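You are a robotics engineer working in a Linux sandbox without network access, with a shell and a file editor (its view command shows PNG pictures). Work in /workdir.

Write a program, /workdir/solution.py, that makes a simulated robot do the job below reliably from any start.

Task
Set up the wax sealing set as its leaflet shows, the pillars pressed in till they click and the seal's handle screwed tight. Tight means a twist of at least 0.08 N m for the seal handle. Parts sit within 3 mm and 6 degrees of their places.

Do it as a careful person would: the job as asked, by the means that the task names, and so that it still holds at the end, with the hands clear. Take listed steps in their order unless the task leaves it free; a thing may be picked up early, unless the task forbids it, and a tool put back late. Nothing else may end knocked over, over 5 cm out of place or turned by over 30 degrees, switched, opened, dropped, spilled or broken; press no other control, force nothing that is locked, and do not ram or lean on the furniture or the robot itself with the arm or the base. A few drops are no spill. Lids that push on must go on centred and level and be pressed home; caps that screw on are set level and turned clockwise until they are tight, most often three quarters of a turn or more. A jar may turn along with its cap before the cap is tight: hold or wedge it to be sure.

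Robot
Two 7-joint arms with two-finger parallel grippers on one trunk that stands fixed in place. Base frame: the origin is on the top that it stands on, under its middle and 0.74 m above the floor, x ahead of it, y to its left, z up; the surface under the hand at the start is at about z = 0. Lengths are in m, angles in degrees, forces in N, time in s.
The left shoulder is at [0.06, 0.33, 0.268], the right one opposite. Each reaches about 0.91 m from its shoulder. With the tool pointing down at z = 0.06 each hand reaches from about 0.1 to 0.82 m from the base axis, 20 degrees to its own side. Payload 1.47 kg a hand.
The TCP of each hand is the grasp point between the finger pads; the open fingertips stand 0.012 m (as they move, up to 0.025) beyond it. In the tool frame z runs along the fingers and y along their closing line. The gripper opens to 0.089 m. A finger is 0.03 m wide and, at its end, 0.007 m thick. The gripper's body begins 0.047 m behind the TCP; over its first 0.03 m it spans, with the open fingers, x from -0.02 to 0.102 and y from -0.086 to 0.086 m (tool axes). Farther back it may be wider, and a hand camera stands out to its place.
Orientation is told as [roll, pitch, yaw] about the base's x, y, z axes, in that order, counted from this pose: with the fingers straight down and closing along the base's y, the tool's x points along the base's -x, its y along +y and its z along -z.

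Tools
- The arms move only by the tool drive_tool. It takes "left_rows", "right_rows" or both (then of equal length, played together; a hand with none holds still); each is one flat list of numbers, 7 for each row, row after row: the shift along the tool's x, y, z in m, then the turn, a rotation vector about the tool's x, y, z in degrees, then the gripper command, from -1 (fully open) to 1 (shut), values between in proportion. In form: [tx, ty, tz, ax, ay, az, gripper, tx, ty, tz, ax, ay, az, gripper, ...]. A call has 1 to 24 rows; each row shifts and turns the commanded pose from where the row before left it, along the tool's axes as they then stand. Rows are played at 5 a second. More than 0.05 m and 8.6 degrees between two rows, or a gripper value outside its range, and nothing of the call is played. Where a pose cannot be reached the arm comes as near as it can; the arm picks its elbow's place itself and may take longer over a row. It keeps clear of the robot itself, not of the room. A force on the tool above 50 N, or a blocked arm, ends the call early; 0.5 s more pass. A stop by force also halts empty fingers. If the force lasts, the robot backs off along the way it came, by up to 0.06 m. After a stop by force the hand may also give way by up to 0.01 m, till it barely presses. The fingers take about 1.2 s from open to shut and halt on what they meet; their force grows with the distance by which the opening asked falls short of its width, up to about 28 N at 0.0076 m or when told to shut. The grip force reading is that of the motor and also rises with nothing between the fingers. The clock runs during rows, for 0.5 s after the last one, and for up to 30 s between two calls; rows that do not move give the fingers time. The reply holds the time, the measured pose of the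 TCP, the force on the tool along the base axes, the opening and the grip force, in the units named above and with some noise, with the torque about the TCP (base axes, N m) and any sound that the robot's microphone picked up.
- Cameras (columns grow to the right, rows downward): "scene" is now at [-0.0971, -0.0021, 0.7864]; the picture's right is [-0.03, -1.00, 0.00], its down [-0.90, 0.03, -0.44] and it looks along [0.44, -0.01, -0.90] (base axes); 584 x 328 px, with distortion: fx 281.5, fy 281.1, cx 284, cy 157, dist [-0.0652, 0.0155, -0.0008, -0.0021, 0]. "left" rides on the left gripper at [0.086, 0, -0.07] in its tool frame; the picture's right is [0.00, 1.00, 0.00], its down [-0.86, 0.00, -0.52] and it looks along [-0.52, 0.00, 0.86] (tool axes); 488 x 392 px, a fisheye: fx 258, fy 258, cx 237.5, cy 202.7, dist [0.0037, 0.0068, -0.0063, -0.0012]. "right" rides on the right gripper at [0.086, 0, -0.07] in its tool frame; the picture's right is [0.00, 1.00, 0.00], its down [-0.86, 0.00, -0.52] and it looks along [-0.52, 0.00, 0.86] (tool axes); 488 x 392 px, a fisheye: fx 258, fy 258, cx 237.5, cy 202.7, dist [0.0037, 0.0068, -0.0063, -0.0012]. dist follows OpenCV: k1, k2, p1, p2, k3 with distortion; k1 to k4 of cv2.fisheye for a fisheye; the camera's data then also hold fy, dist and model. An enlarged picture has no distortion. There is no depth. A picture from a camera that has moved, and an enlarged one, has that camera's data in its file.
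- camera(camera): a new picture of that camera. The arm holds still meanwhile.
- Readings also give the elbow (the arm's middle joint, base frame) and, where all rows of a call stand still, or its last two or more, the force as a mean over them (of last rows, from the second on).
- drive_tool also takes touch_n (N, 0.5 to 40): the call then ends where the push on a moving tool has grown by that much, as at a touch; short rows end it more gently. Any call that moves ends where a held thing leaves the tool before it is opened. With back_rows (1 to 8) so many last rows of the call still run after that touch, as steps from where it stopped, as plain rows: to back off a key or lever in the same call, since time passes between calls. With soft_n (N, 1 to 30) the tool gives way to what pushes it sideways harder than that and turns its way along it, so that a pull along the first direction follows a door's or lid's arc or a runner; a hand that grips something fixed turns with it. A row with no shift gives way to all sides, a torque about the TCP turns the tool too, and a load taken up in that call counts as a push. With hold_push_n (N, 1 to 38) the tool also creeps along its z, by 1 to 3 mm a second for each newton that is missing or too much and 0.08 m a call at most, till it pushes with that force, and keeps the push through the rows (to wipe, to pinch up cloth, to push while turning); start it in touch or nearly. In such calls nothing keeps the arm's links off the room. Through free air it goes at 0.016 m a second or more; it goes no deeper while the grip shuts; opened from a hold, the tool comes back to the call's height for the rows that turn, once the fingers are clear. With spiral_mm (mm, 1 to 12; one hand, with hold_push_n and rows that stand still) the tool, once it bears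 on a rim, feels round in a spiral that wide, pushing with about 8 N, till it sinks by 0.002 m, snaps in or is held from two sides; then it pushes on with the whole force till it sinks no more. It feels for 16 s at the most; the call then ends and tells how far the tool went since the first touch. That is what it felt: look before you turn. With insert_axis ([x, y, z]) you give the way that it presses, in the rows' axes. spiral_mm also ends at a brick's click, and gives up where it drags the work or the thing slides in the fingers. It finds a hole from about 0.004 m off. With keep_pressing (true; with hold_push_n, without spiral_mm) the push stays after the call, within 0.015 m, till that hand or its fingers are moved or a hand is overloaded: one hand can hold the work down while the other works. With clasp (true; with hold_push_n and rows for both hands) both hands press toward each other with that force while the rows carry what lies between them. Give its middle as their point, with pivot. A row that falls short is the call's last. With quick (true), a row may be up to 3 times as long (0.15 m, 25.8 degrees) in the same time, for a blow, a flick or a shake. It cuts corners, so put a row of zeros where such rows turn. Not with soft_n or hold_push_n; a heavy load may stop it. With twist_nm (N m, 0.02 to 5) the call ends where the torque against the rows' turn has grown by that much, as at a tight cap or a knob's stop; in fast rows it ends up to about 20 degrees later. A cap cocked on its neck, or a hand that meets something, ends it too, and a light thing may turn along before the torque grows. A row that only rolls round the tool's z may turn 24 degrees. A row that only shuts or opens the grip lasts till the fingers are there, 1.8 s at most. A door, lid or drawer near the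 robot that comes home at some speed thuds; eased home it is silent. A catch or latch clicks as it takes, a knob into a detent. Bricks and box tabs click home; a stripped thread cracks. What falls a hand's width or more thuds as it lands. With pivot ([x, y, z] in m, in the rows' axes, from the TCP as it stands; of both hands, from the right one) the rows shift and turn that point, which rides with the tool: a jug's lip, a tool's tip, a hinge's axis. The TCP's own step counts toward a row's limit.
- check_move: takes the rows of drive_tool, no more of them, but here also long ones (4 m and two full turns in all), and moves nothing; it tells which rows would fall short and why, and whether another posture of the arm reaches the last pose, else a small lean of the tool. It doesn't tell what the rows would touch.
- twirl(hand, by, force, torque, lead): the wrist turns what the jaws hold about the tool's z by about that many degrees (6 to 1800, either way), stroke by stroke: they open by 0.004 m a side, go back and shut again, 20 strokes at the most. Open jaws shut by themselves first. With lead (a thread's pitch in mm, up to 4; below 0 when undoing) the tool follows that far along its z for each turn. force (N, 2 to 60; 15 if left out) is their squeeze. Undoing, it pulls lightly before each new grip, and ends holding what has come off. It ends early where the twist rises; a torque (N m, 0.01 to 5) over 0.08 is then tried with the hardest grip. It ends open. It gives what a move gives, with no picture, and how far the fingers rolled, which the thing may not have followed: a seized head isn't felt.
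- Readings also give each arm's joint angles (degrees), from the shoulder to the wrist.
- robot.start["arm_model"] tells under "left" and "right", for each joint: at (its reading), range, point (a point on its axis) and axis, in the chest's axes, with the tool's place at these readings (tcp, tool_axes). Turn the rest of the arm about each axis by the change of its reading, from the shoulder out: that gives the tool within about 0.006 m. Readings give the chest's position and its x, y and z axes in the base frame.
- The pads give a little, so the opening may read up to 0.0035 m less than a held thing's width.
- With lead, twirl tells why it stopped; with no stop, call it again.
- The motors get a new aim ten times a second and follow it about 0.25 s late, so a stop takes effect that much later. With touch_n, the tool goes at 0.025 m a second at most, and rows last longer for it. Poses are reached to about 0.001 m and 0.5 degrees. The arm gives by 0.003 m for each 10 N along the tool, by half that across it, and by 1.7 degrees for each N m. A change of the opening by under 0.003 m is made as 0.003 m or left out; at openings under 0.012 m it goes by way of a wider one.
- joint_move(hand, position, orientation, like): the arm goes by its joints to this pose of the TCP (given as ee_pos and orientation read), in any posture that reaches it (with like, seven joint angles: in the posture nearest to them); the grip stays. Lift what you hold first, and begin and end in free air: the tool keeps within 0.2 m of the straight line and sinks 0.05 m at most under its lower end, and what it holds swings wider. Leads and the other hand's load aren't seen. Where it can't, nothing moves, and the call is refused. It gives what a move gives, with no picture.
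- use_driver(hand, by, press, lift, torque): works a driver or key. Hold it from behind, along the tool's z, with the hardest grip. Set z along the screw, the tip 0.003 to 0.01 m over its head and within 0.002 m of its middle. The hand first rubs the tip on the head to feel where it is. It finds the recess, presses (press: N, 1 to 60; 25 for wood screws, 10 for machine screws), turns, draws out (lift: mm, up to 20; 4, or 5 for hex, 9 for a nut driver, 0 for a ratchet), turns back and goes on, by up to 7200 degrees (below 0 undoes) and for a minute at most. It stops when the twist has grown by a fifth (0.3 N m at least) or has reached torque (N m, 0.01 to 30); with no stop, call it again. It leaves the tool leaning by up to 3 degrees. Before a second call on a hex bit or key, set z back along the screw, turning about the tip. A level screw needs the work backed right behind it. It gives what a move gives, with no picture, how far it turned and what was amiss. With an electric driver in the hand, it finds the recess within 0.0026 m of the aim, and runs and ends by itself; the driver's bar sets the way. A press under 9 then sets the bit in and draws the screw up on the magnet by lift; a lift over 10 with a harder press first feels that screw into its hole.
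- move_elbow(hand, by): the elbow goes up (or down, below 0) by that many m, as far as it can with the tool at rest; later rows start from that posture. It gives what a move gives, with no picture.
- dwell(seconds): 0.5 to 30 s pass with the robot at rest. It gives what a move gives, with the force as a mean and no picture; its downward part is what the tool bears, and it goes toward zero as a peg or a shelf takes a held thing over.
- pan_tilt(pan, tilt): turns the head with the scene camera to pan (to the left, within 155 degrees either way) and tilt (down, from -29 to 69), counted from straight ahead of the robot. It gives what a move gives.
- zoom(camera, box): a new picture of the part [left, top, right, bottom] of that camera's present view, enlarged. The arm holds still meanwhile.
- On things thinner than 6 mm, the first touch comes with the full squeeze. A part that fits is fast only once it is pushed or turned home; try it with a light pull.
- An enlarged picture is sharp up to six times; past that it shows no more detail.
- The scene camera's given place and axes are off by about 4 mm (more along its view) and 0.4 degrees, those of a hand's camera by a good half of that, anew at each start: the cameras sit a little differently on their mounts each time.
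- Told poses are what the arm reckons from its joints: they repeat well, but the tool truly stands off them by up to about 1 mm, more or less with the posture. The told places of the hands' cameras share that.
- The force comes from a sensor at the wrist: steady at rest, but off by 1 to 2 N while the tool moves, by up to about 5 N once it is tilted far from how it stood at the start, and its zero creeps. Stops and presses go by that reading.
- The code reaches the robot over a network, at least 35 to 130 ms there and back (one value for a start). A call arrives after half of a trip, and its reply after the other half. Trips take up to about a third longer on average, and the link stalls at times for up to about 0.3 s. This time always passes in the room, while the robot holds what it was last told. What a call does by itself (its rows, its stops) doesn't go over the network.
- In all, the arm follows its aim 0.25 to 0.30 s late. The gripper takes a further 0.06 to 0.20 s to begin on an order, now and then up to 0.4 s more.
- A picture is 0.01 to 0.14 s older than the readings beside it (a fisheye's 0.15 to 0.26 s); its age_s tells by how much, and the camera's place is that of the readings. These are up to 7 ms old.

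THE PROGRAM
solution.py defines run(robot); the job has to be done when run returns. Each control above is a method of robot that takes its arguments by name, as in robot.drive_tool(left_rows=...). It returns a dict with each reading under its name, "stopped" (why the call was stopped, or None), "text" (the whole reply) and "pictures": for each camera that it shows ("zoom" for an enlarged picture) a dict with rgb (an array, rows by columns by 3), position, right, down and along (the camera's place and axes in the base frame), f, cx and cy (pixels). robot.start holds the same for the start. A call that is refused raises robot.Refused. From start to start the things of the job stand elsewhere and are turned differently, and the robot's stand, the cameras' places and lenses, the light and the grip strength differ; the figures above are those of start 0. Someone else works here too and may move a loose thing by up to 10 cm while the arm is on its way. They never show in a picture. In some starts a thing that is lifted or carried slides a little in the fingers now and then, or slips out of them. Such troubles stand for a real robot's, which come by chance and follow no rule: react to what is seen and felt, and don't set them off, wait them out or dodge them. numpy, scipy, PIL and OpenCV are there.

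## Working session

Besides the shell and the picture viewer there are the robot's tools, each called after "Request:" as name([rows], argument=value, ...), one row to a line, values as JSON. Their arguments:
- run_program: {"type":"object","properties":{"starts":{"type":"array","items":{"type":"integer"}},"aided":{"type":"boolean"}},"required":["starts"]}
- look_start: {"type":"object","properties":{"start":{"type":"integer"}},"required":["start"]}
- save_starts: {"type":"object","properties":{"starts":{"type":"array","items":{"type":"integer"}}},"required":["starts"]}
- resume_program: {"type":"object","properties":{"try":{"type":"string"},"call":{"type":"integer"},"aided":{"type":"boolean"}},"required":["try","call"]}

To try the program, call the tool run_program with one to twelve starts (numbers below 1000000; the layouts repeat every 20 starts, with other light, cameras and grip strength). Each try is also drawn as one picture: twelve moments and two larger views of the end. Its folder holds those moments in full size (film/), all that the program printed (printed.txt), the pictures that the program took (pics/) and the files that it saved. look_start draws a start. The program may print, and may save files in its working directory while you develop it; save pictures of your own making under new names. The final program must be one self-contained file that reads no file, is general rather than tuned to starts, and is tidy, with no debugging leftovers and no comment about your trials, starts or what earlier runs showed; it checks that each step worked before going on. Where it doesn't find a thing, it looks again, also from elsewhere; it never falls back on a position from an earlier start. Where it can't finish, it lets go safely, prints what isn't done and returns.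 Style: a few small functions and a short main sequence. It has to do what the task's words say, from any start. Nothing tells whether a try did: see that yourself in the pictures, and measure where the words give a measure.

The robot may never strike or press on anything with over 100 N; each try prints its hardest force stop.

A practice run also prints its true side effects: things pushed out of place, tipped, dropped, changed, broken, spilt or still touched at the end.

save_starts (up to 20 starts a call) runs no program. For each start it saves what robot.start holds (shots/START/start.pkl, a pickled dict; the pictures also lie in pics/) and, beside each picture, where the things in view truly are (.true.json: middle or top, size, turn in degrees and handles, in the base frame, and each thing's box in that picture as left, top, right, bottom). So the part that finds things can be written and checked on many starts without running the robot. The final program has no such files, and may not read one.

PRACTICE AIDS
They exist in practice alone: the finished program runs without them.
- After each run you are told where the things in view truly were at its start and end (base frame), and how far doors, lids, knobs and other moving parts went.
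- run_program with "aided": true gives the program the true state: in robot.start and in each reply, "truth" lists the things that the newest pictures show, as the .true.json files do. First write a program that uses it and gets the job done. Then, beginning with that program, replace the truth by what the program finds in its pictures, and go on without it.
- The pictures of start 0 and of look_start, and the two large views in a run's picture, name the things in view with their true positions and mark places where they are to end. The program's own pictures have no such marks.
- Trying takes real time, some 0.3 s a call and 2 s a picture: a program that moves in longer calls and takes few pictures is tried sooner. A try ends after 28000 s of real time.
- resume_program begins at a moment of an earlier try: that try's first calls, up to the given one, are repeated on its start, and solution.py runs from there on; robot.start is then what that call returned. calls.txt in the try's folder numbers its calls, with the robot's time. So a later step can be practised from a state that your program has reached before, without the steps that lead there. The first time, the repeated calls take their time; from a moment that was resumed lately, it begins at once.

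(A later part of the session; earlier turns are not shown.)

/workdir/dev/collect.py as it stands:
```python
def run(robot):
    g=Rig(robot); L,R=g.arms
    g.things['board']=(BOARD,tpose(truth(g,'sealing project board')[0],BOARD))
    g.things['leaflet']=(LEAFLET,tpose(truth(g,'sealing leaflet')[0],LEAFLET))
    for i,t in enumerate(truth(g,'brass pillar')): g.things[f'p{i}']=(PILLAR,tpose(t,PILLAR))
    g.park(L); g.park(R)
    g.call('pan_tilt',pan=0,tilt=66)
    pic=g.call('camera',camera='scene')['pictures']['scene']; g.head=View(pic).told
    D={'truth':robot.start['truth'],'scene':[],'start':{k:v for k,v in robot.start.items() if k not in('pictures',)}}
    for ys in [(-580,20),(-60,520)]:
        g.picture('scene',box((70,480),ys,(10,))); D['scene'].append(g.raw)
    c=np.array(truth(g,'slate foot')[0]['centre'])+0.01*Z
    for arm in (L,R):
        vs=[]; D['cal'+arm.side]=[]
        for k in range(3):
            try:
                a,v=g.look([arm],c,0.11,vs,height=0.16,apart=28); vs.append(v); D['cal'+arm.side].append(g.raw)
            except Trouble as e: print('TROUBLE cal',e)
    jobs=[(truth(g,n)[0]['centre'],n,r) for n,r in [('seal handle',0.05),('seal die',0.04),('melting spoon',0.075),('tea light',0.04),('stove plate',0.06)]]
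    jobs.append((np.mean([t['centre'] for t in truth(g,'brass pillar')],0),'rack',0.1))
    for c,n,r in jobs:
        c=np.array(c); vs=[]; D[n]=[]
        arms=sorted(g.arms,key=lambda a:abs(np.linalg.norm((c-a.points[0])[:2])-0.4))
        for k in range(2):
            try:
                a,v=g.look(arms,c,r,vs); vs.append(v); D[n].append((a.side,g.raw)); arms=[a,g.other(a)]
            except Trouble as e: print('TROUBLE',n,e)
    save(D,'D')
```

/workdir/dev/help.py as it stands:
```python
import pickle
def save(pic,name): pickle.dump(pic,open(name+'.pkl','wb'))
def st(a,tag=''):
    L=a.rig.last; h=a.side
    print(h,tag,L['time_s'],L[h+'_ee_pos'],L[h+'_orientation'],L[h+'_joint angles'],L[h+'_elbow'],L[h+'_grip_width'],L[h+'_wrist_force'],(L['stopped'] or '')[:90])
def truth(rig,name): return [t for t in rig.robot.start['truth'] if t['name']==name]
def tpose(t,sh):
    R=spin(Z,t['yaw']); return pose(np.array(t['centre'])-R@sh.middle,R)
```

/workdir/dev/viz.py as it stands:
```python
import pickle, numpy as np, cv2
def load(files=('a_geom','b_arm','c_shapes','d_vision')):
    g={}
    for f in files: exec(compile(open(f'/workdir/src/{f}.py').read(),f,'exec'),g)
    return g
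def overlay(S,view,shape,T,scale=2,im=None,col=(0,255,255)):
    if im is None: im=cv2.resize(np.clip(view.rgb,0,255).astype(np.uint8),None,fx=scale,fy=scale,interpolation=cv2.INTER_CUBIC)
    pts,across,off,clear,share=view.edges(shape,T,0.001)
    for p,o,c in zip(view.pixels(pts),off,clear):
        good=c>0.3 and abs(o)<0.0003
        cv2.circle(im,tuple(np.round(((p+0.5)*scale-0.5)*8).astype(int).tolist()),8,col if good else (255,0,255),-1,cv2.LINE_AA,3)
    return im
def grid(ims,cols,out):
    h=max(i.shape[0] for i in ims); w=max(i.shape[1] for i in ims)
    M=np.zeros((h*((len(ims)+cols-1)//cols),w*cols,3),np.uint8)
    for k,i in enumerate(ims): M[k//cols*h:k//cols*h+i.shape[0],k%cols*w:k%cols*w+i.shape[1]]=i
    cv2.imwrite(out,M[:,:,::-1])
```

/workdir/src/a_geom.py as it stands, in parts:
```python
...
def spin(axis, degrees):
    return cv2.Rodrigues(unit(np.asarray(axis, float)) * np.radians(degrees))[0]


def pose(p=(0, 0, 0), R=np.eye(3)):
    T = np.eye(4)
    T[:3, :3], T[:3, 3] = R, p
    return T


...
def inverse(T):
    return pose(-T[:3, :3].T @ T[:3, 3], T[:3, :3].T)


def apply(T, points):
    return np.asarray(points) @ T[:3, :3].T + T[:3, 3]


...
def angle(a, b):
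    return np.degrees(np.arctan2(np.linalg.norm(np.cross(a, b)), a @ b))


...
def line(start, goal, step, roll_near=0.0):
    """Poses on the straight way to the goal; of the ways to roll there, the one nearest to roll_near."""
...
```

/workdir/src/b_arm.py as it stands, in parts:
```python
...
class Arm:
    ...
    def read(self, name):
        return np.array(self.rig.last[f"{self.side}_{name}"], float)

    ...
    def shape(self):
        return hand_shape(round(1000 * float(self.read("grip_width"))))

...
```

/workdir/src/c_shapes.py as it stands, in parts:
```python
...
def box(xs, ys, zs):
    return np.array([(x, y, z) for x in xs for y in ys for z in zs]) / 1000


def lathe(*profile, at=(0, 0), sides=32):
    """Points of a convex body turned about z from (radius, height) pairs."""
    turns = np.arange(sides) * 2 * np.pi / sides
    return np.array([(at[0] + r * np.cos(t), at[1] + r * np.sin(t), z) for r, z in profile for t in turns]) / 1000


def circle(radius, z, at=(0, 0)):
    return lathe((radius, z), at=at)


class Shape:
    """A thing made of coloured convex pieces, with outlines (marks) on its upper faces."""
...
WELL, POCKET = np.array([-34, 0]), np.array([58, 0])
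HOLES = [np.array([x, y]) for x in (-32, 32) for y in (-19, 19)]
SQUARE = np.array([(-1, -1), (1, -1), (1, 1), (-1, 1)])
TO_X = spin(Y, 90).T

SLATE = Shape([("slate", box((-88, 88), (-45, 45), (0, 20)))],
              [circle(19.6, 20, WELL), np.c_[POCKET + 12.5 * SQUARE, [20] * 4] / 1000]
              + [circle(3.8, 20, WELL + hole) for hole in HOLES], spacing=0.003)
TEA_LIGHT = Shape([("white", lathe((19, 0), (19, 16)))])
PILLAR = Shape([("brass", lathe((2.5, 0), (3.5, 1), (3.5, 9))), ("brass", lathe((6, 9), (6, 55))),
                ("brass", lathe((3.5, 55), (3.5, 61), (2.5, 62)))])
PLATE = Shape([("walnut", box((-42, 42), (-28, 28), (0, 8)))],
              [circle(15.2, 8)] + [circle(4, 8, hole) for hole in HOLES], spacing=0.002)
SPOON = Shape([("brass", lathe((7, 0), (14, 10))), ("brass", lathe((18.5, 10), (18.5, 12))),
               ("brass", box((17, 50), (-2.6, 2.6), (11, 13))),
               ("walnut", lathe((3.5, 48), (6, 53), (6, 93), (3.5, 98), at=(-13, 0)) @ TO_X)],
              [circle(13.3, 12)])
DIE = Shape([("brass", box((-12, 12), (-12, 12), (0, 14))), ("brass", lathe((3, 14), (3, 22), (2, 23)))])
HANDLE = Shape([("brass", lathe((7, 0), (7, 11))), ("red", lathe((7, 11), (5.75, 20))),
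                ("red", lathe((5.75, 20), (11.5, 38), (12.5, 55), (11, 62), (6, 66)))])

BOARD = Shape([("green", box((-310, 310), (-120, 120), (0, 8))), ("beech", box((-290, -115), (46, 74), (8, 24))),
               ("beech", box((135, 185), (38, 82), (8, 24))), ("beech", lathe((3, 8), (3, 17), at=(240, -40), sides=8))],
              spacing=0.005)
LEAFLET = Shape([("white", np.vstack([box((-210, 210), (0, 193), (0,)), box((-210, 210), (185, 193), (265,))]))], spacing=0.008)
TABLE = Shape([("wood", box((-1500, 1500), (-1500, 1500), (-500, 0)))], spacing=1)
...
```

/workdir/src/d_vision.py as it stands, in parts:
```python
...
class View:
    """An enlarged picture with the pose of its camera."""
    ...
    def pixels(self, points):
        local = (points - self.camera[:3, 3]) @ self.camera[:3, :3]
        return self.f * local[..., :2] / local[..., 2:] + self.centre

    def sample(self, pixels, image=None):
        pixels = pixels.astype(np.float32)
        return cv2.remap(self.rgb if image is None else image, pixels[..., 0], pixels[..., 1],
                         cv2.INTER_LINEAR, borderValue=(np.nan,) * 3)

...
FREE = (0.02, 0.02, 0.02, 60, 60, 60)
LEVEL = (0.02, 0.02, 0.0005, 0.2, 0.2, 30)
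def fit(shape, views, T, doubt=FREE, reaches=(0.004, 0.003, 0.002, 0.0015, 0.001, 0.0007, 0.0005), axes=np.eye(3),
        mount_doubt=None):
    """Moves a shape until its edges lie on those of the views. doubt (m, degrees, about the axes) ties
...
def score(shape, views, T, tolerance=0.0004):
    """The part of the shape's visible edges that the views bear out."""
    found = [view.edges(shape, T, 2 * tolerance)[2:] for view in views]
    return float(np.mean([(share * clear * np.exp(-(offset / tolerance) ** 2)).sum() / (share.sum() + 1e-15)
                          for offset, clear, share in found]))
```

View /tmp/a.png

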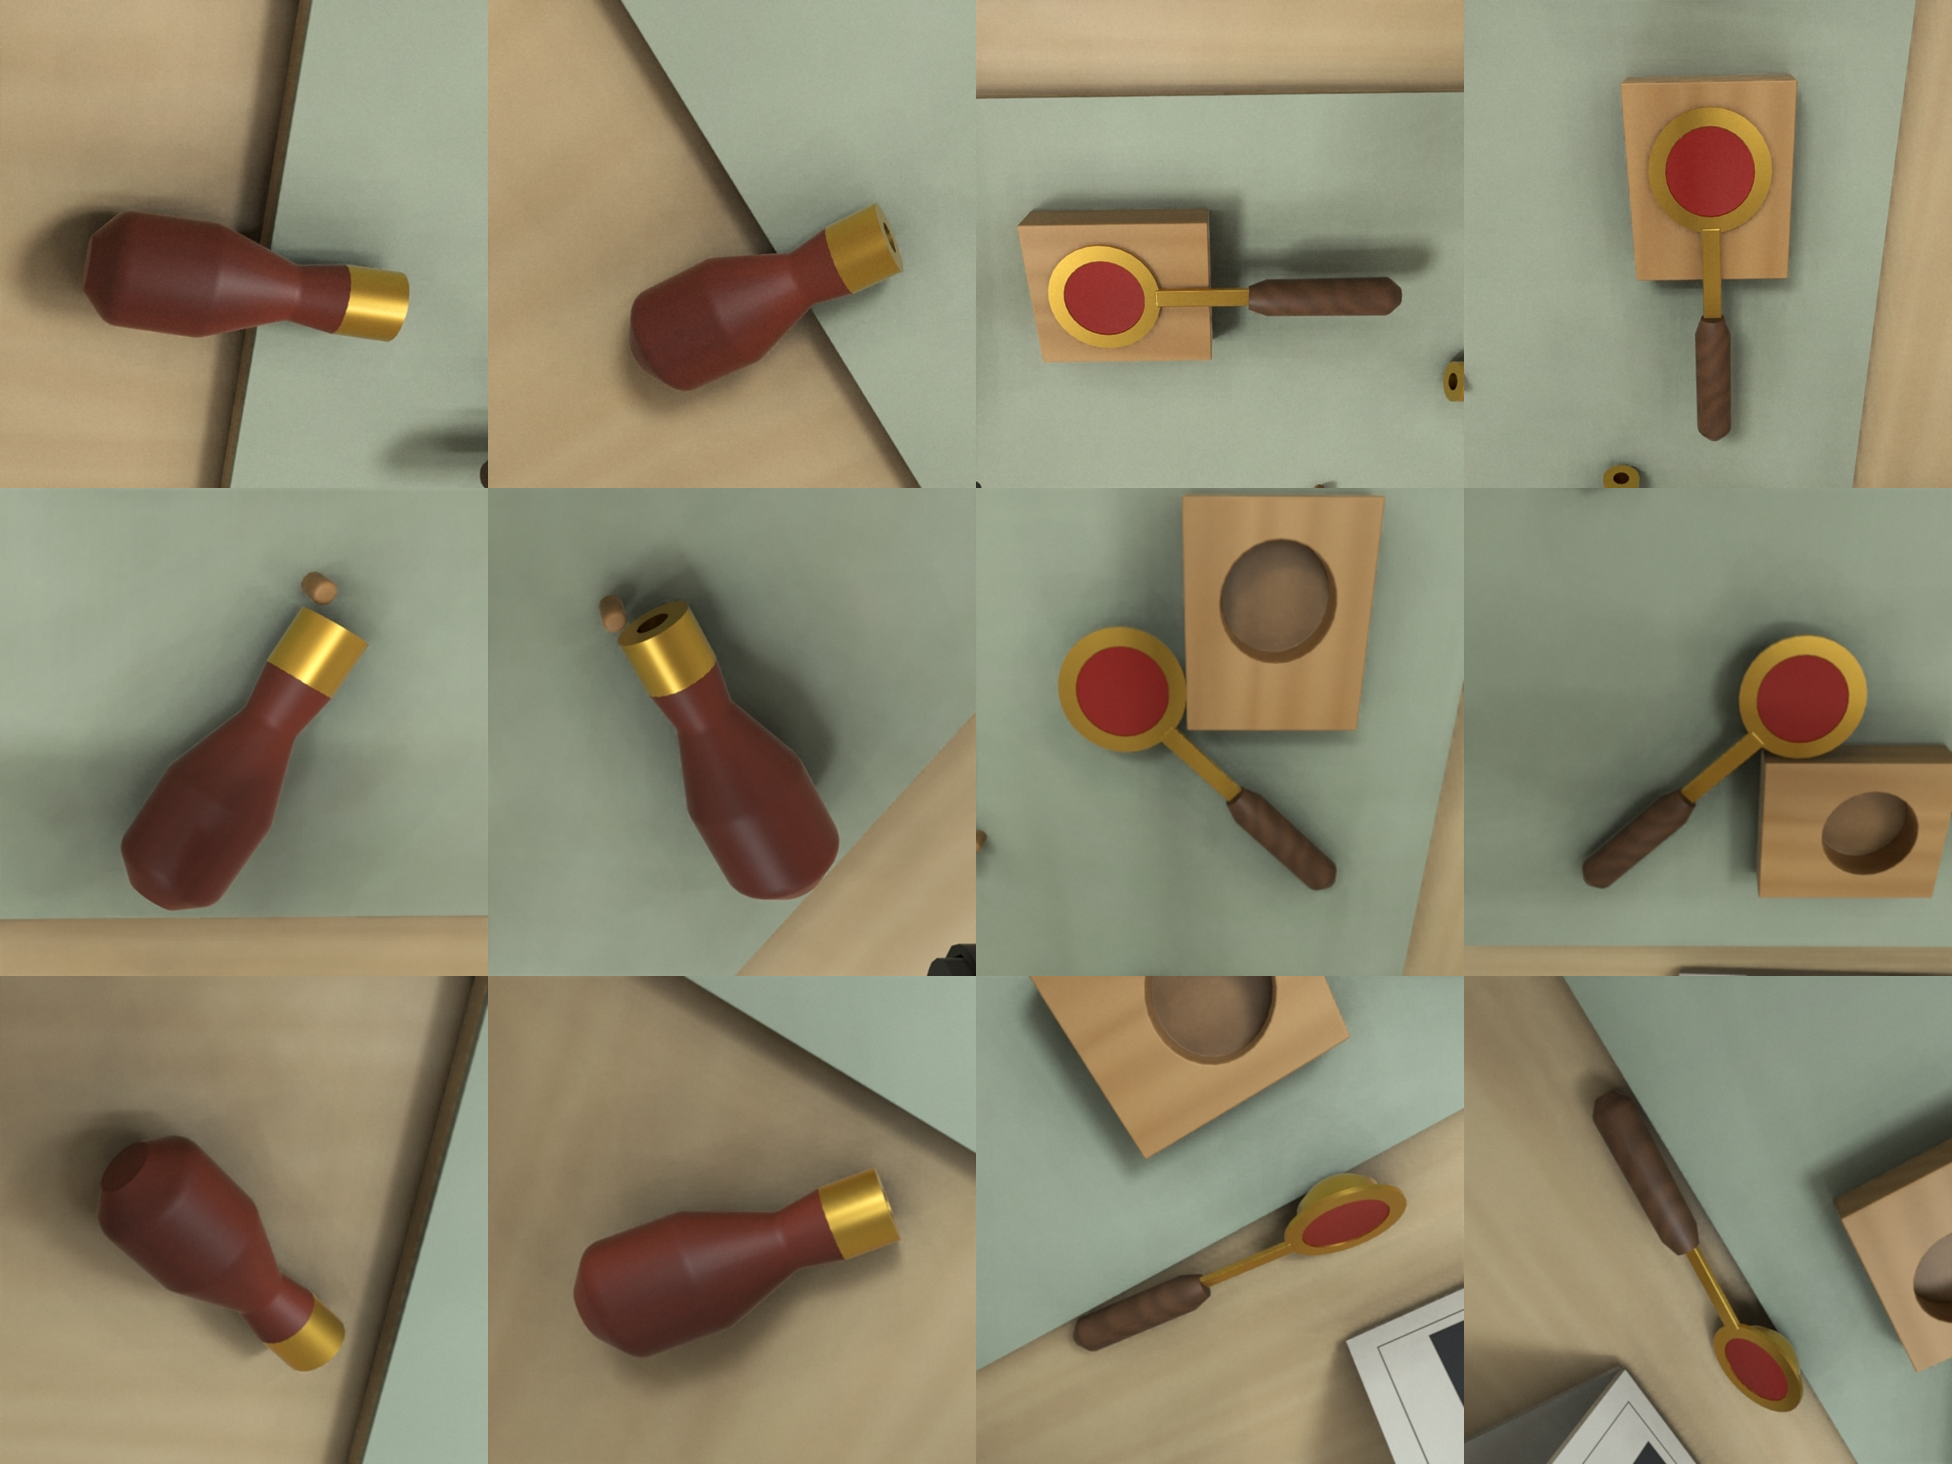

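```bash
cd /workdir && python3 - <<'E'
import sys; sys.path.insert(0,'dev')
from viz import *
D=pickle.load(open(f'runs/013_start9/D.pkl','rb'))
for t in D['truth']:
    if t['name'] in('seal handle','melting spoon','seal die','stove plate','tea light'): print({k:v for k,v in t.items() if k!='boxes'})
ims=[]
for n in (1,9):
    D=pickle.load(open(f'runs/013_start{n}/D.pkl','rb'))
    for k in ('seal die','tea light','stove plate','rack'):
        for side,p in D[k][:1]: ims.append(p['rgb'][::,::])
grid([cv2.resize(i,None,fx=.75,fy=.75,interpolation=cv2.INTER_AREA) for i in ims],4,'/tmp/a.png')
E
cat dev/t2.py
```

```text
{'name': 'tea light', 'centre': [0.108, -0.172, 0.012], 'size': [0.038, 0.038, 0.016], 'yaw': 127.0, 'tilt': 14, 'foot_top_z': [-0.002, 0.027]}
{'name': 'stove plate', 'centre': [0.204, 0.11, 0.02], 'size': [0.084, 0.056, 0.008], 'yaw': -90.0, 'tilt': 0, 'foot_top_z': [0.016, 0.024]}
{'name': 'melting spoon', 'centre': [0.372, -0.319, 0.009], 'size': [0.116, 0.037, 0.019], 'yaw': -93.0, 'tilt': 43, 'foot_top_z': [-0.016, 0.034]}
{'name': 'seal die', 'centre': [0.202, -0.318, 0.02], 'size': [0.024, 0.024, 0.023], 'yaw': 99.0, 'tilt': 0, 'foot_top_z': [0.008, 0.031]}
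{'name': 'seal handle', 'centre': [0.236, -0.476, 0.011], 'size': [0.025, 0.025, 0.066], 'yaw': 141.0, 'tilt': 82, 'foot_top_z': [-0.009, 0.032]}
import sys,time; sys.path.insert(0,'/workdir/dev')
from viz import *
S=load(); globals().update(S); exec(open('/workdir/dev/help.py').read())
np.set_printoptions(precision=2,suppress=True,linewidth=200)
for run in sys.argv[1:]:
  D=pickle.load(open(f'/workdir/runs/{run}/D.pkl','rb'))
  t=[t for t in D['truth'] if t['name']=='slate foot'][0]; T0=tpose(t,SLATE)
  ims=[]
  for side in('left','right'):
    vs=[View(p) for p in D['cal'+side]]
    for v in vs:
        T,s=fit(SLATE,[v],T0,reaches=(.006,.004,.003,.002,.001,.0007,.0005,.0005)); print(' single',(T[:3,3]-T0[:3,3])*1000,np.degrees(rotvec(T[:3,:3]@T0[:3,:3].T)),round(s,2))
    T,s=fit(SLATE,vs,T0,(.02,.02,.0003,.1,.1,10),reaches=(.006,.004,.003,.002,.001,.0007,.0005,.0005),mount_doubt=(.003,)*3+(.4,)*3)
    M=inverse(vs[0].told)@vs[0].camera
    print(side,(T[:3,3]-T0[:3,3])*1000,np.degrees(rotvec(T[:3,:3]@T0[:3,:3].T)),s,'mount',M[:3,3]*1000,np.degrees(rotvec(M[:3,:3])))
    for v in vs:
        T1,s=fit(SLATE,[v],T,reaches=(.001,.0007,.0005,.0005)); print('   single',(T1[:3,3]-T[:3,3])*1000,np.degrees(rotvec(T1[:3,:3]@T[:3,:3].T)),round(s,2))
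        ims.append(overlay(S,v,SLATE,T,1))
grid(ims[::2],4,'/workdir/dev/m.png')
```

View /tmp/a.png

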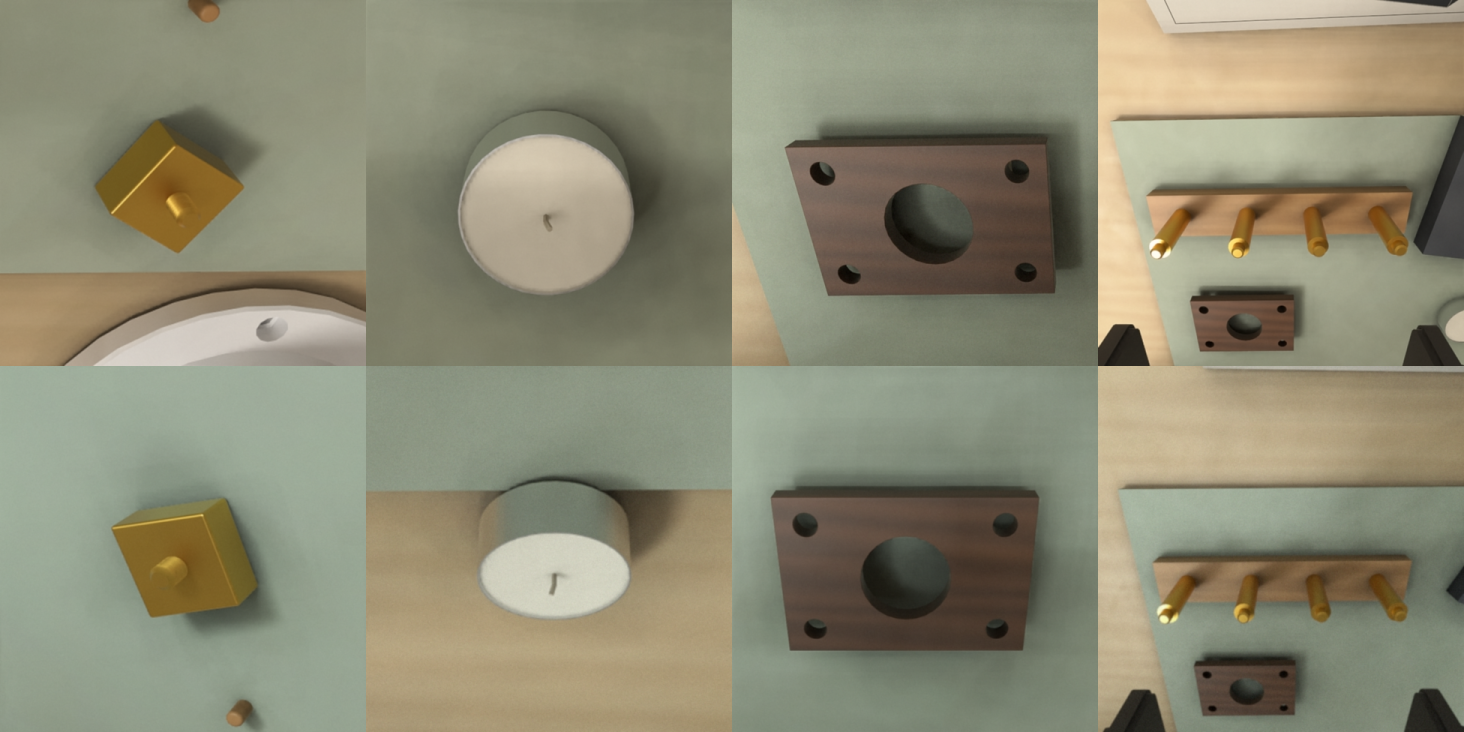

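```bash
cd /workdir && cat > dev/shp.py <<'E'
import sys,time; sys.path.insert(0,'/workdir/dev')
from viz import *
S=load(); globals().update(S); exec(open('/workdir/dev/help.py').read())
np.set_printoptions(precision=2,suppress=True,linewidth=200)
def getrun(run):
    D=pickle.load(open(f'/workdir/runs/{run}/D.pkl','rb'))
    tr=lambda n:[t for t in D['truth'] if t['name']==n]
    T0=tpose(tr('slate foot')[0],SLATE); M={}; out={'D':D,'tr':tr}
    for side in('left','right'):
        vs=[View(p) for p in D['cal'+side]]
        T,s=fit(SLATE,vs,T0,(.02,.02,.0003,.1,.1,10),reaches=(.006,.004,.003,.002,.001,.0007,.0005,.0005),mount_doubt=(.003,)*3+(.4,)*3)
        M[side]=inverse(vs[0].told)@vs[0].camera; out['slate'+side]=(vs,T)
    out['M']=M
    return out
def part(r,name,shape,rots,key=None,idx=0):
    t=r['tr'](name)[idx]; vs=[View(p,r['M'][s]) for s,p in r['D'][key or name]]
    best=None
    for R in rots(t):
        T0=pose(np.array(t['centre'])-R@shape.middle,R)
        T,s=fit(shape,vs,T0)
        if best is None or s>best[1]: best=T,s
    return vs,best[0],best[1]
def tilted(t):
    R=spin(Z,t['yaw'])
    return [R] if t['tilt']<1 else [spin(spin(Z,a)@X,t['tilt'])@R for a in range(0,360,30)]
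def lying(t): return [spin(Z,a)@spin(Y,t['tilt']) for a in range(0,360,20)]
def tune(make,p,items,steps=(.5,.25,.12),doubt=FREE):
    p=dict(p)
    def ev(p):
        sh=make(**p); return np.mean([ (lambda T:(score(sh,vs,T,.0003)))(fit(sh,vs,T,doubt,reaches=(.001,.0006,.0005))[0]) for vs,T in items])
    b=ev(p); print('start',round(b,3))
    for st_ in steps:
        for _ in range(3):
            ch=False
            for k in p:
                for sg in (1,-1):
                    while True:
                        q=dict(p); q[k]=round(q[k]+sg*st_,2); e=ev(q)
                        if e>b+1e-4: p,b,ch=q,e,True
                        else: break
            if not ch: break
    print(round(b,3),p); return p
RUNS=['007_start0','007_start9','013_start1','013_start2','013_start9']
if __name__=='__main__':
    rs=[getrun(r) for r in RUNS]; I={}
    for name,sh,rots in [('seal handle',HANDLE,lying),('melting spoon',SPOON,tilted),('seal die',DIE,tilted),('tea light',TEA_LIGHT,tilted),('stove plate',PLATE,tilted)]:
        I[name]=[]
        for r in rs:
            if len(r['D'].get(name,[]))<2: continue
            vs,T,s=part(r,name,sh,rots); I[name].append((vs,T))
            print(name,round(s,2),(apply(T,sh.middle)-r['tr'](name)[0]['centre'])*1000,round(angle(T[:3,2],Z),1),r['tr'](name)[0]['tilt'])
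    I['pillar']=[part(r,'brass pillar',PILLAR,tilted,'rack',i)[:2] for r in rs[2:] for i in range(4)]
    I['slate']=[r['slate'+s] for r in rs for s in('left','right')]
    pickle.dump({k:[([v.__dict__ for v in vs],T) for vs,T in it] for k,it in I.items()},open('/tmp/I.pkl','wb'))
E
python3 dev/shp.py
```

```text
seal handle 0.43 [ 0.81 -0.52  0.42] 85.1 83
seal handle 0.43 [ 0.65 -1.41  0.9 ] 85.7 82
seal handle 0.43 [ 0.14  0.34 -0.01] 99.3 96
seal handle 0.43 [-0.24 -1.19  0.22] 84.6 83
seal handle 0.42 [ 0.33 -1.27 -0.13] 85.4 82
melting spoon 0.64 [-0.23 -1.48 -0.24] 4.8 4
melting spoon 0.64 [ 0.65 -0.53  0.86] 42.9 43
melting spoon 0.67 [0.73 1.04 0.09] 0.3 0
melting spoon 0.67 [ 0.91  0.08 -0.3 ] 4.7 4
melting spoon 0.53 [ 0.81 -0.63 -0.02] 41.1 43
seal die 0.56 [ 0.97  0.11 -0.32] 3.4 0
seal die 0.53 [ 1.01 -0.6  -0.62] 22.0 22
seal die 0.69 [-0.18 -0.41 -1.95] 0.7 0
tea light 0.69 [ 0.83 -1.73  0.55] 1.2 0
tea light 0.75 [ 0.9  -0.44  0.26] 0.5 0
tea light 0.52 [ 0.51 -0.75  0.33] 18.2 17
tea light 0.58 [-0.4  -0.76 -0.75] 15.5 14
stove plate 0.79 [ 0.67 -0.85  0.4 ] 0.4 0
stove plate 0.69 [-0.45  0.41  0.46] 0.4 0
stove plate 0.66 [ 0.16  0.19 -0.42] 0.5 0
stove plate 0.63 [-0.04  1.69 -0.86] 0.6 0
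stove plate 0.77 [-0.36  0.3   0.44] 0.4 0
```

```bash
cd /workdir && cat > dev/shp2.py <<'E'
import sys; sys.path.insert(0,'/workdir/dev')
from shp import *
def mk(d):
    v=View.__new__(View); v.__dict__.update(d); return v
I={k:[([mk(d) for d in vs],T) for vs,T in it] for k,it in pickle.load(open('/tmp/I.pkl','rb')).items()}
def handle(rf,hf,rn,hn,r1,h1,r2,h2,r3):
    return Shape([("brass", lathe((rf, 0), (rf, hf))), ("red", lathe((rf, hf), (rn, hn))),("red", lathe((rn, hn), (r1, h1), (r2, h2), (r3, 66)))])
def spoon(r0,r1,h1,rr,h2,w,z0,z1,xa,xb,xc,xd,rg,re,zg,rw):
    return Shape([("brass", lathe((r0, 0), (r1, h1))), ("brass", lathe((rr, h1), (rr, h2))),("brass", box((17, 50), (-w, w), (z0, z1))),
      ("walnut", lathe((re, xa), (rg, xb), (rg, xc), (re, xd), at=(-zg, 0)) @ TO_X)],[circle(rw, h2)])
def die(a,h,r,h2,r2): return Shape([("brass", box((-a,a), (-a,a), (0, h))), ("brass", lathe((r, h), (r, h2), (r2, 23)))])
def tea(r,h): return Shape([("white", lathe((r, 0), (r, h)))])
def plate(a,b,h,r,rh,x,y): return Shape([("walnut", box((-a,a), (-b,b), (0, h)))],[circle(r, h)] + [circle(rh, h, (x*i,y*j)) for i in(-1,1) for j in(-1,1)], spacing=0.002)
def slate(rw,wx,px,a,rh,x,y): return Shape([("slate", box((-88, 88), (-45, 45), (0, 20)))],[circle(rw, 20, (wx,0)), np.c_[np.array([px,0]) + a * SQUARE, [20] * 4] / 1000]+ [circle(rh, 20, (wx+x*i,y*j)) for i in(-1,1) for j in(-1,1)], spacing=0.002)
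def pillar(r,h,rp,h2,r2): return Shape([("brass", lathe((r, 9), (r, h))),("brass", lathe((rp, h), (rp, h2), (r2, 62)))])
w=sys.argv[1]
if w=='a':
    tune(handle,dict(rf=7.5,hf=12,rn=6,hn=22,r1=11.5,h1=41,r2=12.5,h2=58,r3=6),I['seal handle'],(1,.5,.25))
    tune(die,dict(a=12,h=14,r=3,h2=22,r2=2),I['seal die'])
    tune(tea,dict(r=19,h=16),I['tea light'])
    tune(plate,dict(a=42,b=28,h=8,r=15.2,rh=4,x=32,y=19),I['stove plate'])
    tune(pillar,dict(r=6,h=55,rp=3.5,h2=61,r2=2.5),I['pillar'],doubt=(.02,.02,.001,.1,.1,1))
else:
    tune(slate,dict(rw=19.6,wx=-34,px=58,a=12.5,rh=3.7,x=32,y=19),I['slate'],(.25,.12),LEVEL)
    tune(spoon,dict(r0=7,r1=14,h1=10,rr=18.5,h2=12,w=2.6,z0=11,z1=13,xa=48,xb=53,xc=93,xd=98,rg=6,re=3.5,zg=13,rw=13.3),I['melting spoon'],(1,.5,.25))
E
(OMP_NUM_THREADS=1 timeout 560 python3 dev/shp2.py a > /tmp/a.txt 2>&1 & OMP_NUM_THREADS=1 timeout 560 python3 dev/shp2.py b > /tmp/b.txt 2>&1; wait); cat /tmp/a.txt /tmp/b.txt
```

```text
start 0.411
0.54 {'rf': 7.5, 'hf': 12, 'rn': 6, 'hn': 21.75, 'r1': 12.5, 'h1': 40.5, 'r2': 12.25, 'h2': 59.25, 'r3': 6}
start 0.548
0.647 {'a': 11.88, 'h': 13.24, 'r': 2.38, 'h2': 21.62, 'r2': 1.5}
start 0.583
0.639 {'r': 19, 'h': 15.25}
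start 0.664
0.671 {'a': 41.88, 'b': 27.88, 'h': 8.24, 'r': 15.2, 'rh': 4, 'x': 32, 'y': 19}
start 0.551
0.573 {'r': 5.88, 'h': 55.73, 'rp': 3.5, 'h2': 61.48, 'r2': 2.75}
start 0.752
0.763 {'rw': 19.72, 'wx': -34, 'px': 58, 'a': 12.5, 'rh': 3.57, 'x': 32, 'y': 19}
start 0.555
Traceback (most recent call last):
  File "/workdir/dev/shp2.py", line 25, in <module>
    tune(spoon,dict(r0=7,r1=14,h1=10,rr=18.5,h2=12,w=2.6,z0=11,z1=13,xa=48,xb=53,xc=93,xd=98,rg=6,re=3.5,zg=13,rw=13.3),I['melting spoon'],(1,.5,.25))
    ~~~~^^^^^^^^^^^^^^^^^^^^^^^^^^^^^^^^^^^^^^^^^^^^^^^^^^^^^^^^^^^^^^^^^^^^^^^^^^^^^^^^^^^^^^^^^^^^^^^^^^^^^^^^^^^^^^^^^^^^^^^^^^^^^^^^^^^^^^^^^^^^^^
  File "/workdir/dev/shp.py", line 38, in tune
    q=dict(p); q[k]=round(q[k]+sg*st_,2); e=ev(q)
                                            ~~^^^
  File "/workdir/dev/shp.py", line 30, in ev
    sh=make(**p); return np.mean([ (lambda T:(score(sh,vs,T,.0003)))(fit(sh,vs,T,doubt,reaches=(.001,.0006,.0005))[0]) for vs,T in items])
  File "/workdir/dev/shp2.py", line 9, in spoon
    return Shape([("brass", lathe((r0, 0), (r1, h1))), ("brass", lathe((rr, h1), (rr, h2))),("brass", box((17, 50), (-w, w), (z0, z1))),
  File "c_shapes", line 28, in __init__
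  File "scipy/spatial/_qhull.pyx", line 2492, in scipy.spatial._qhull.ConvexHull.__init__
  File "scipy/spatial/_qhull.pyx", line 356, in scipy.spatial._qhull._Qhull.__init__
scipy.spatial._qhull.QhullError: QH6154 Qhull precision error: Initial simplex is flat (facet 1 is coplanar with the interior point)

While executing:  | qhull i Qt
Options selected for Qhull 2020.2.r 2020/08/31:
  run-id 351159711  incidence  Qtriangulate  _pre-merge  _zero-centrum
  _max-width 0.037  Error-roundoff 2.6e-17  _one-merge 1.8e-16
  _near-inside 9e-16  Visible-distance 5.1e-17  U-max-coplanar 5.1e-17
  Width-outside 1e-16  _wide-facet 3.1e-16  _maxoutside 2.1e-16

The input to qhull appears to be less than 3 dimensional, or a
computation has overflowed.

Qhull could not construct a clearly convex simplex from points:
- p8(v4): 1.1e-18 0.018 0.012
- p24(v3): -3.4e-18 -0.018 0.012
- p0(v2): 0.018     0 0.012
- p16(v1): -0.018 2.3e-18 0.012

The center point is coplanar with a facet, or a vertex is coplanar
with a neighboring facet.  The maximum round off error for
computing distances is 2.6e-17.  The center point, facets and distances
to the center point are as follows:

center point -8.674e-19 5.664e-19    0.012

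facet p24 p0 p16 distance=    0
facet p8 p0 p16 distance=    0
facet p8 p24 p16 distance=    0
facet p8 p24 p0 distance=    0

These points either have a maximum or minimum x-coordinate, or
they maximize the determinant for k coordinates.  Trial points
are first selected from points that maximize a coordinate.

The min and max coordinates for each dimension are:
  0:   -0.0185    0.0185  difference= 0.037
  1:   -0.0185    0.0185  difference= 0.037
  2:     0.012     0.012  difference=    0

If the input should be full dimensional, you have several options that
may determine an initial simplex:
  - use 'QJ'  to joggle the input and make it full dimensional
  - use 'QbB' to scale the points to the unit cube
  - use 'QR0' to randomly rotate the input for different maximum points
  - use 'Qs'  to search all points for the initial simplex
  - use 'En'  to specify a maximum roundoff error less than 2.6e-17.
  - trace execution with 'T3' to see the determinant for each point.

If the input is lower dimensional:
  - use 'QJ' to joggle the input and make it full dimensional
  - use 'Qbk:0Bk:0' to delete coordinate k from the input.  You should
    pick the coordinate with the least range.  The hull will have the
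    correct topology.
  - determine the flat containing the points, rotate the points
    into a coordinate plane, and delete the other coordinates.
  - add one or more points to make the input full dimensional.
```

```bash
cd /workdir && python3 - <<'E'
s=open('dev/shp.py').read()
s=s.replace("        sh=make(**p); return","        try: sh=make(**p)\n        except Exception: return 0\n        return")
open('dev/shp.py','w').write(s)
s=open('dev/shp2.py').read()
s=s.replace("    tune(slate","    0 and tune(slate")
s=s.replace("else:\n    0 and","""elif w=='v':
    ims=[]
    for sh,k in [(handle(7.5,12,6,22,12.5,41,12.5,59,6),'seal handle'),(die(12,13.5,2.5,22,1.5),'seal die'),(SPOON,'melting spoon')]:
        for vs,T in [I[k][-1],I[k][-2]]:
            T,s=fit(sh,vs,T); print(k,s)
            ims+=[overlay(S,v,sh,T,1) for v in vs]
    grid(ims,4,'/tmp/a.png')
else:
    0 and""")
open('dev/shp2.py','w').write(s)
E
(OMP_NUM_THREADS=1 timeout 560 python3 dev/shp2.py v > /tmp/a.txt 2>&1 & OMP_NUM_THREADS=1 timeout 560 python3 dev/shp2.py b > /tmp/b.txt 2>&1; wait); tail -n 8 /tmp/a.txt /tmp/b.txt
```

```text
==> /tmp/a.txt <==
seal handle 0.500797701948707
seal handle 0.5711163815248349
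seal die 0.6875067432762862
seal die 0.5752406044075424
melting spoon 0.5847537967164331
melting spoon 0.6723720127470012

==> /tmp/b.txt <==
start 0.555
0.651 {'r0': 8.0, 'r1': 12.0, 'h1': 11.0, 'rr': 18.5, 'h2': 12.5, 'w': 2.85, 'z0': 11.25, 'z1': 13, 'xa': 48, 'xb': 54.75, 'xc': 94.0, 'xd': 97.25, 'rg': 6.25, 're': 3.75, 'zg': 13, 'rw': 13.55}
```

View /tmp/a.png

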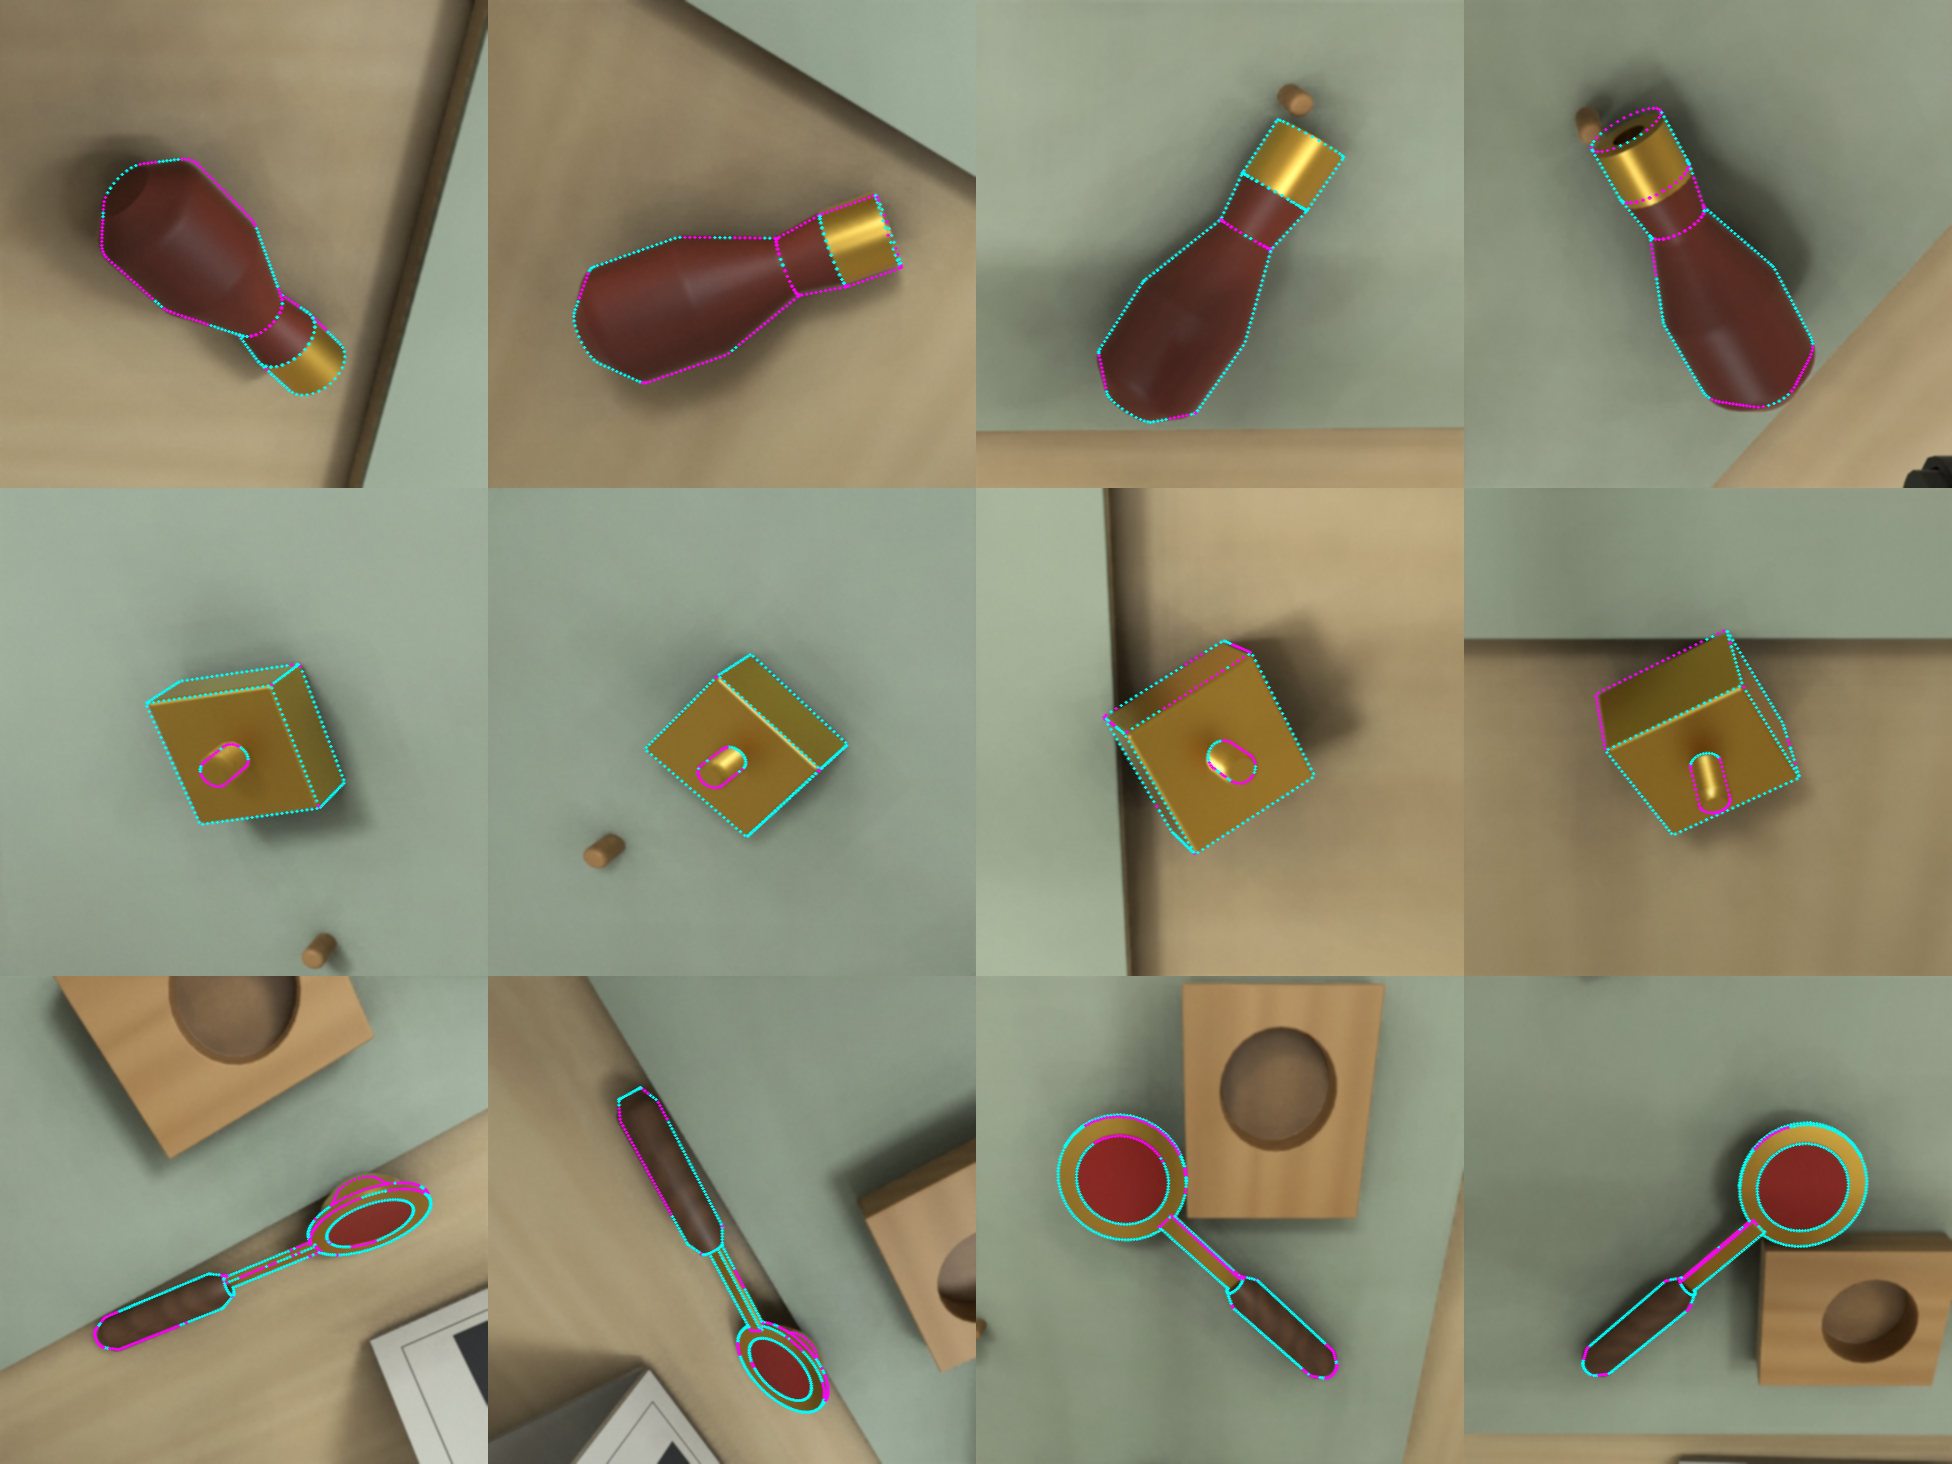

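```bash
cd /workdir && python3 - <<'E'
s=open('src/c_shapes.py').read()
a=s.index('SLATE = Shape'); b=s.index('LEAFLET = ')
s=s[:a]+'''SLATE = Shape([("slate", box((-88, 88), (-45, 45), (0, 20)))],
              [circle(19.7, 20, WELL), np.c_[POCKET + 12.5 * SQUARE, [20] * 4] / 1000]
              + [circle(3.6, 20, WELL + hole) for hole in HOLES], spacing=0.003)
TEA_LIGHT = Shape([("white", lathe((19, 0), (19, 15.5)))])
PILLAR = Shape([("brass", lathe((2.7, 0), (3.5, 0.8), (3.5, 9))), ("brass", lathe((6, 9), (6, 55.5))),
                ("brass", lathe((3.5, 55.5), (3.5, 61.2), (2.7, 62)))])
PLATE = Shape([("walnut", box((-42, 42), (-28, 28), (0, 8)))],
              [circle(15.2, 8)] + [circle(4, 8, hole) for hole in HOLES], spacing=0.002)
SPOON = Shape([("brass", lathe((8, 0), (13, 11))), ("brass", lathe((18.5, 11), (18.5, 12.5))),
               ("brass", box((17, 50), (-2.8, 2.8), (11.2, 13))),
               ("walnut", lathe((3.7, 48), (6.1, 54.5), (6.1, 94), (3.7, 97.5), at=(-13, 0)) @ TO_X)],
              [circle(13.5, 12.5)])
DIE = Shape([("brass", box((-12, 12), (-12, 12), (0, 13.5))), ("brass", lathe((2.5, 13.5), (2.5, 22), (1.5, 23)))])
HANDLE = Shape([("brass", lathe((7.5, 0), (7.5, 12))), ("red", lathe((7.5, 12), (6, 22))),
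                ("red", lathe((6, 22), (12.2, 41), (12.5, 58.5), (6.3, 66)))])

BOARD = Shape([("green", box((-310, 310), (-120, 120), (0, 8))), ("beech", box((-290, -115), (46, 74), (8, 24))),
               ("beech", box((135, 185), (38, 82), (8, 24))), ("beech", lathe((3, 8), (3, 17), at=(240, -40), sides=8))],
              spacing=0.005)
'''+s[b:]
open('src/c_shapes.py','w').write(s)
E
cat > dev/t5.py <<'E'
import sys; sys.path.insert(0,'/workdir/dev')
from shp import *
# board furniture in the board frame
r=getrun('013_start2'); r9=getrun('013_start9')
def rect(v,TB,xs,ys,z,res=4):
    g=np.stack(np.meshgrid(np.arange(*xs,1/res),np.arange(*ys,1/res)[::-1]),-1)
    P=apply(TB,np.concatenate([g,np.full(g.shape[:2]+(1,),z)],-1)/1000)
    im=np.nan_to_num(v.sample(v.pixels(P))).clip(0,255).astype(np.uint8).copy()
    for x in range(xs[0],xs[1],10): cv2.line(im,((x-xs[0])*res,0),((x-xs[0])*res,8),(0,0,255)); x%20==0 and cv2.putText(im,str(x),((x-xs[0])*res-10,20),0,.35,(0,0,255))
    for y in range(ys[0],ys[1],10): cv2.line(im,(0,(ys[1]-y)*res),(8,(ys[1]-y)*res),(0,0,255)); cv2.putText(im,str(y),(10,(ys[1]-y)*res+3),0,.35,(0,0,255))
    return im
ims=[]
TB=tpose(r['tr']('sealing project board')[0],BOARD)
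for s,p in r['D']['melting spoon']: ims.append(rect(View(p,r['M'][s]),TB,(110,260),(-10,100),22))
for s,p in r['D']['rack']: ims.append(rect(View(p,r['M'][s]),TB,(-310,-100),(-80,100),24,3))
grid(ims,2,'/tmp/a.png')
E
python3 dev/t5.py
```

```text
(no output)
```

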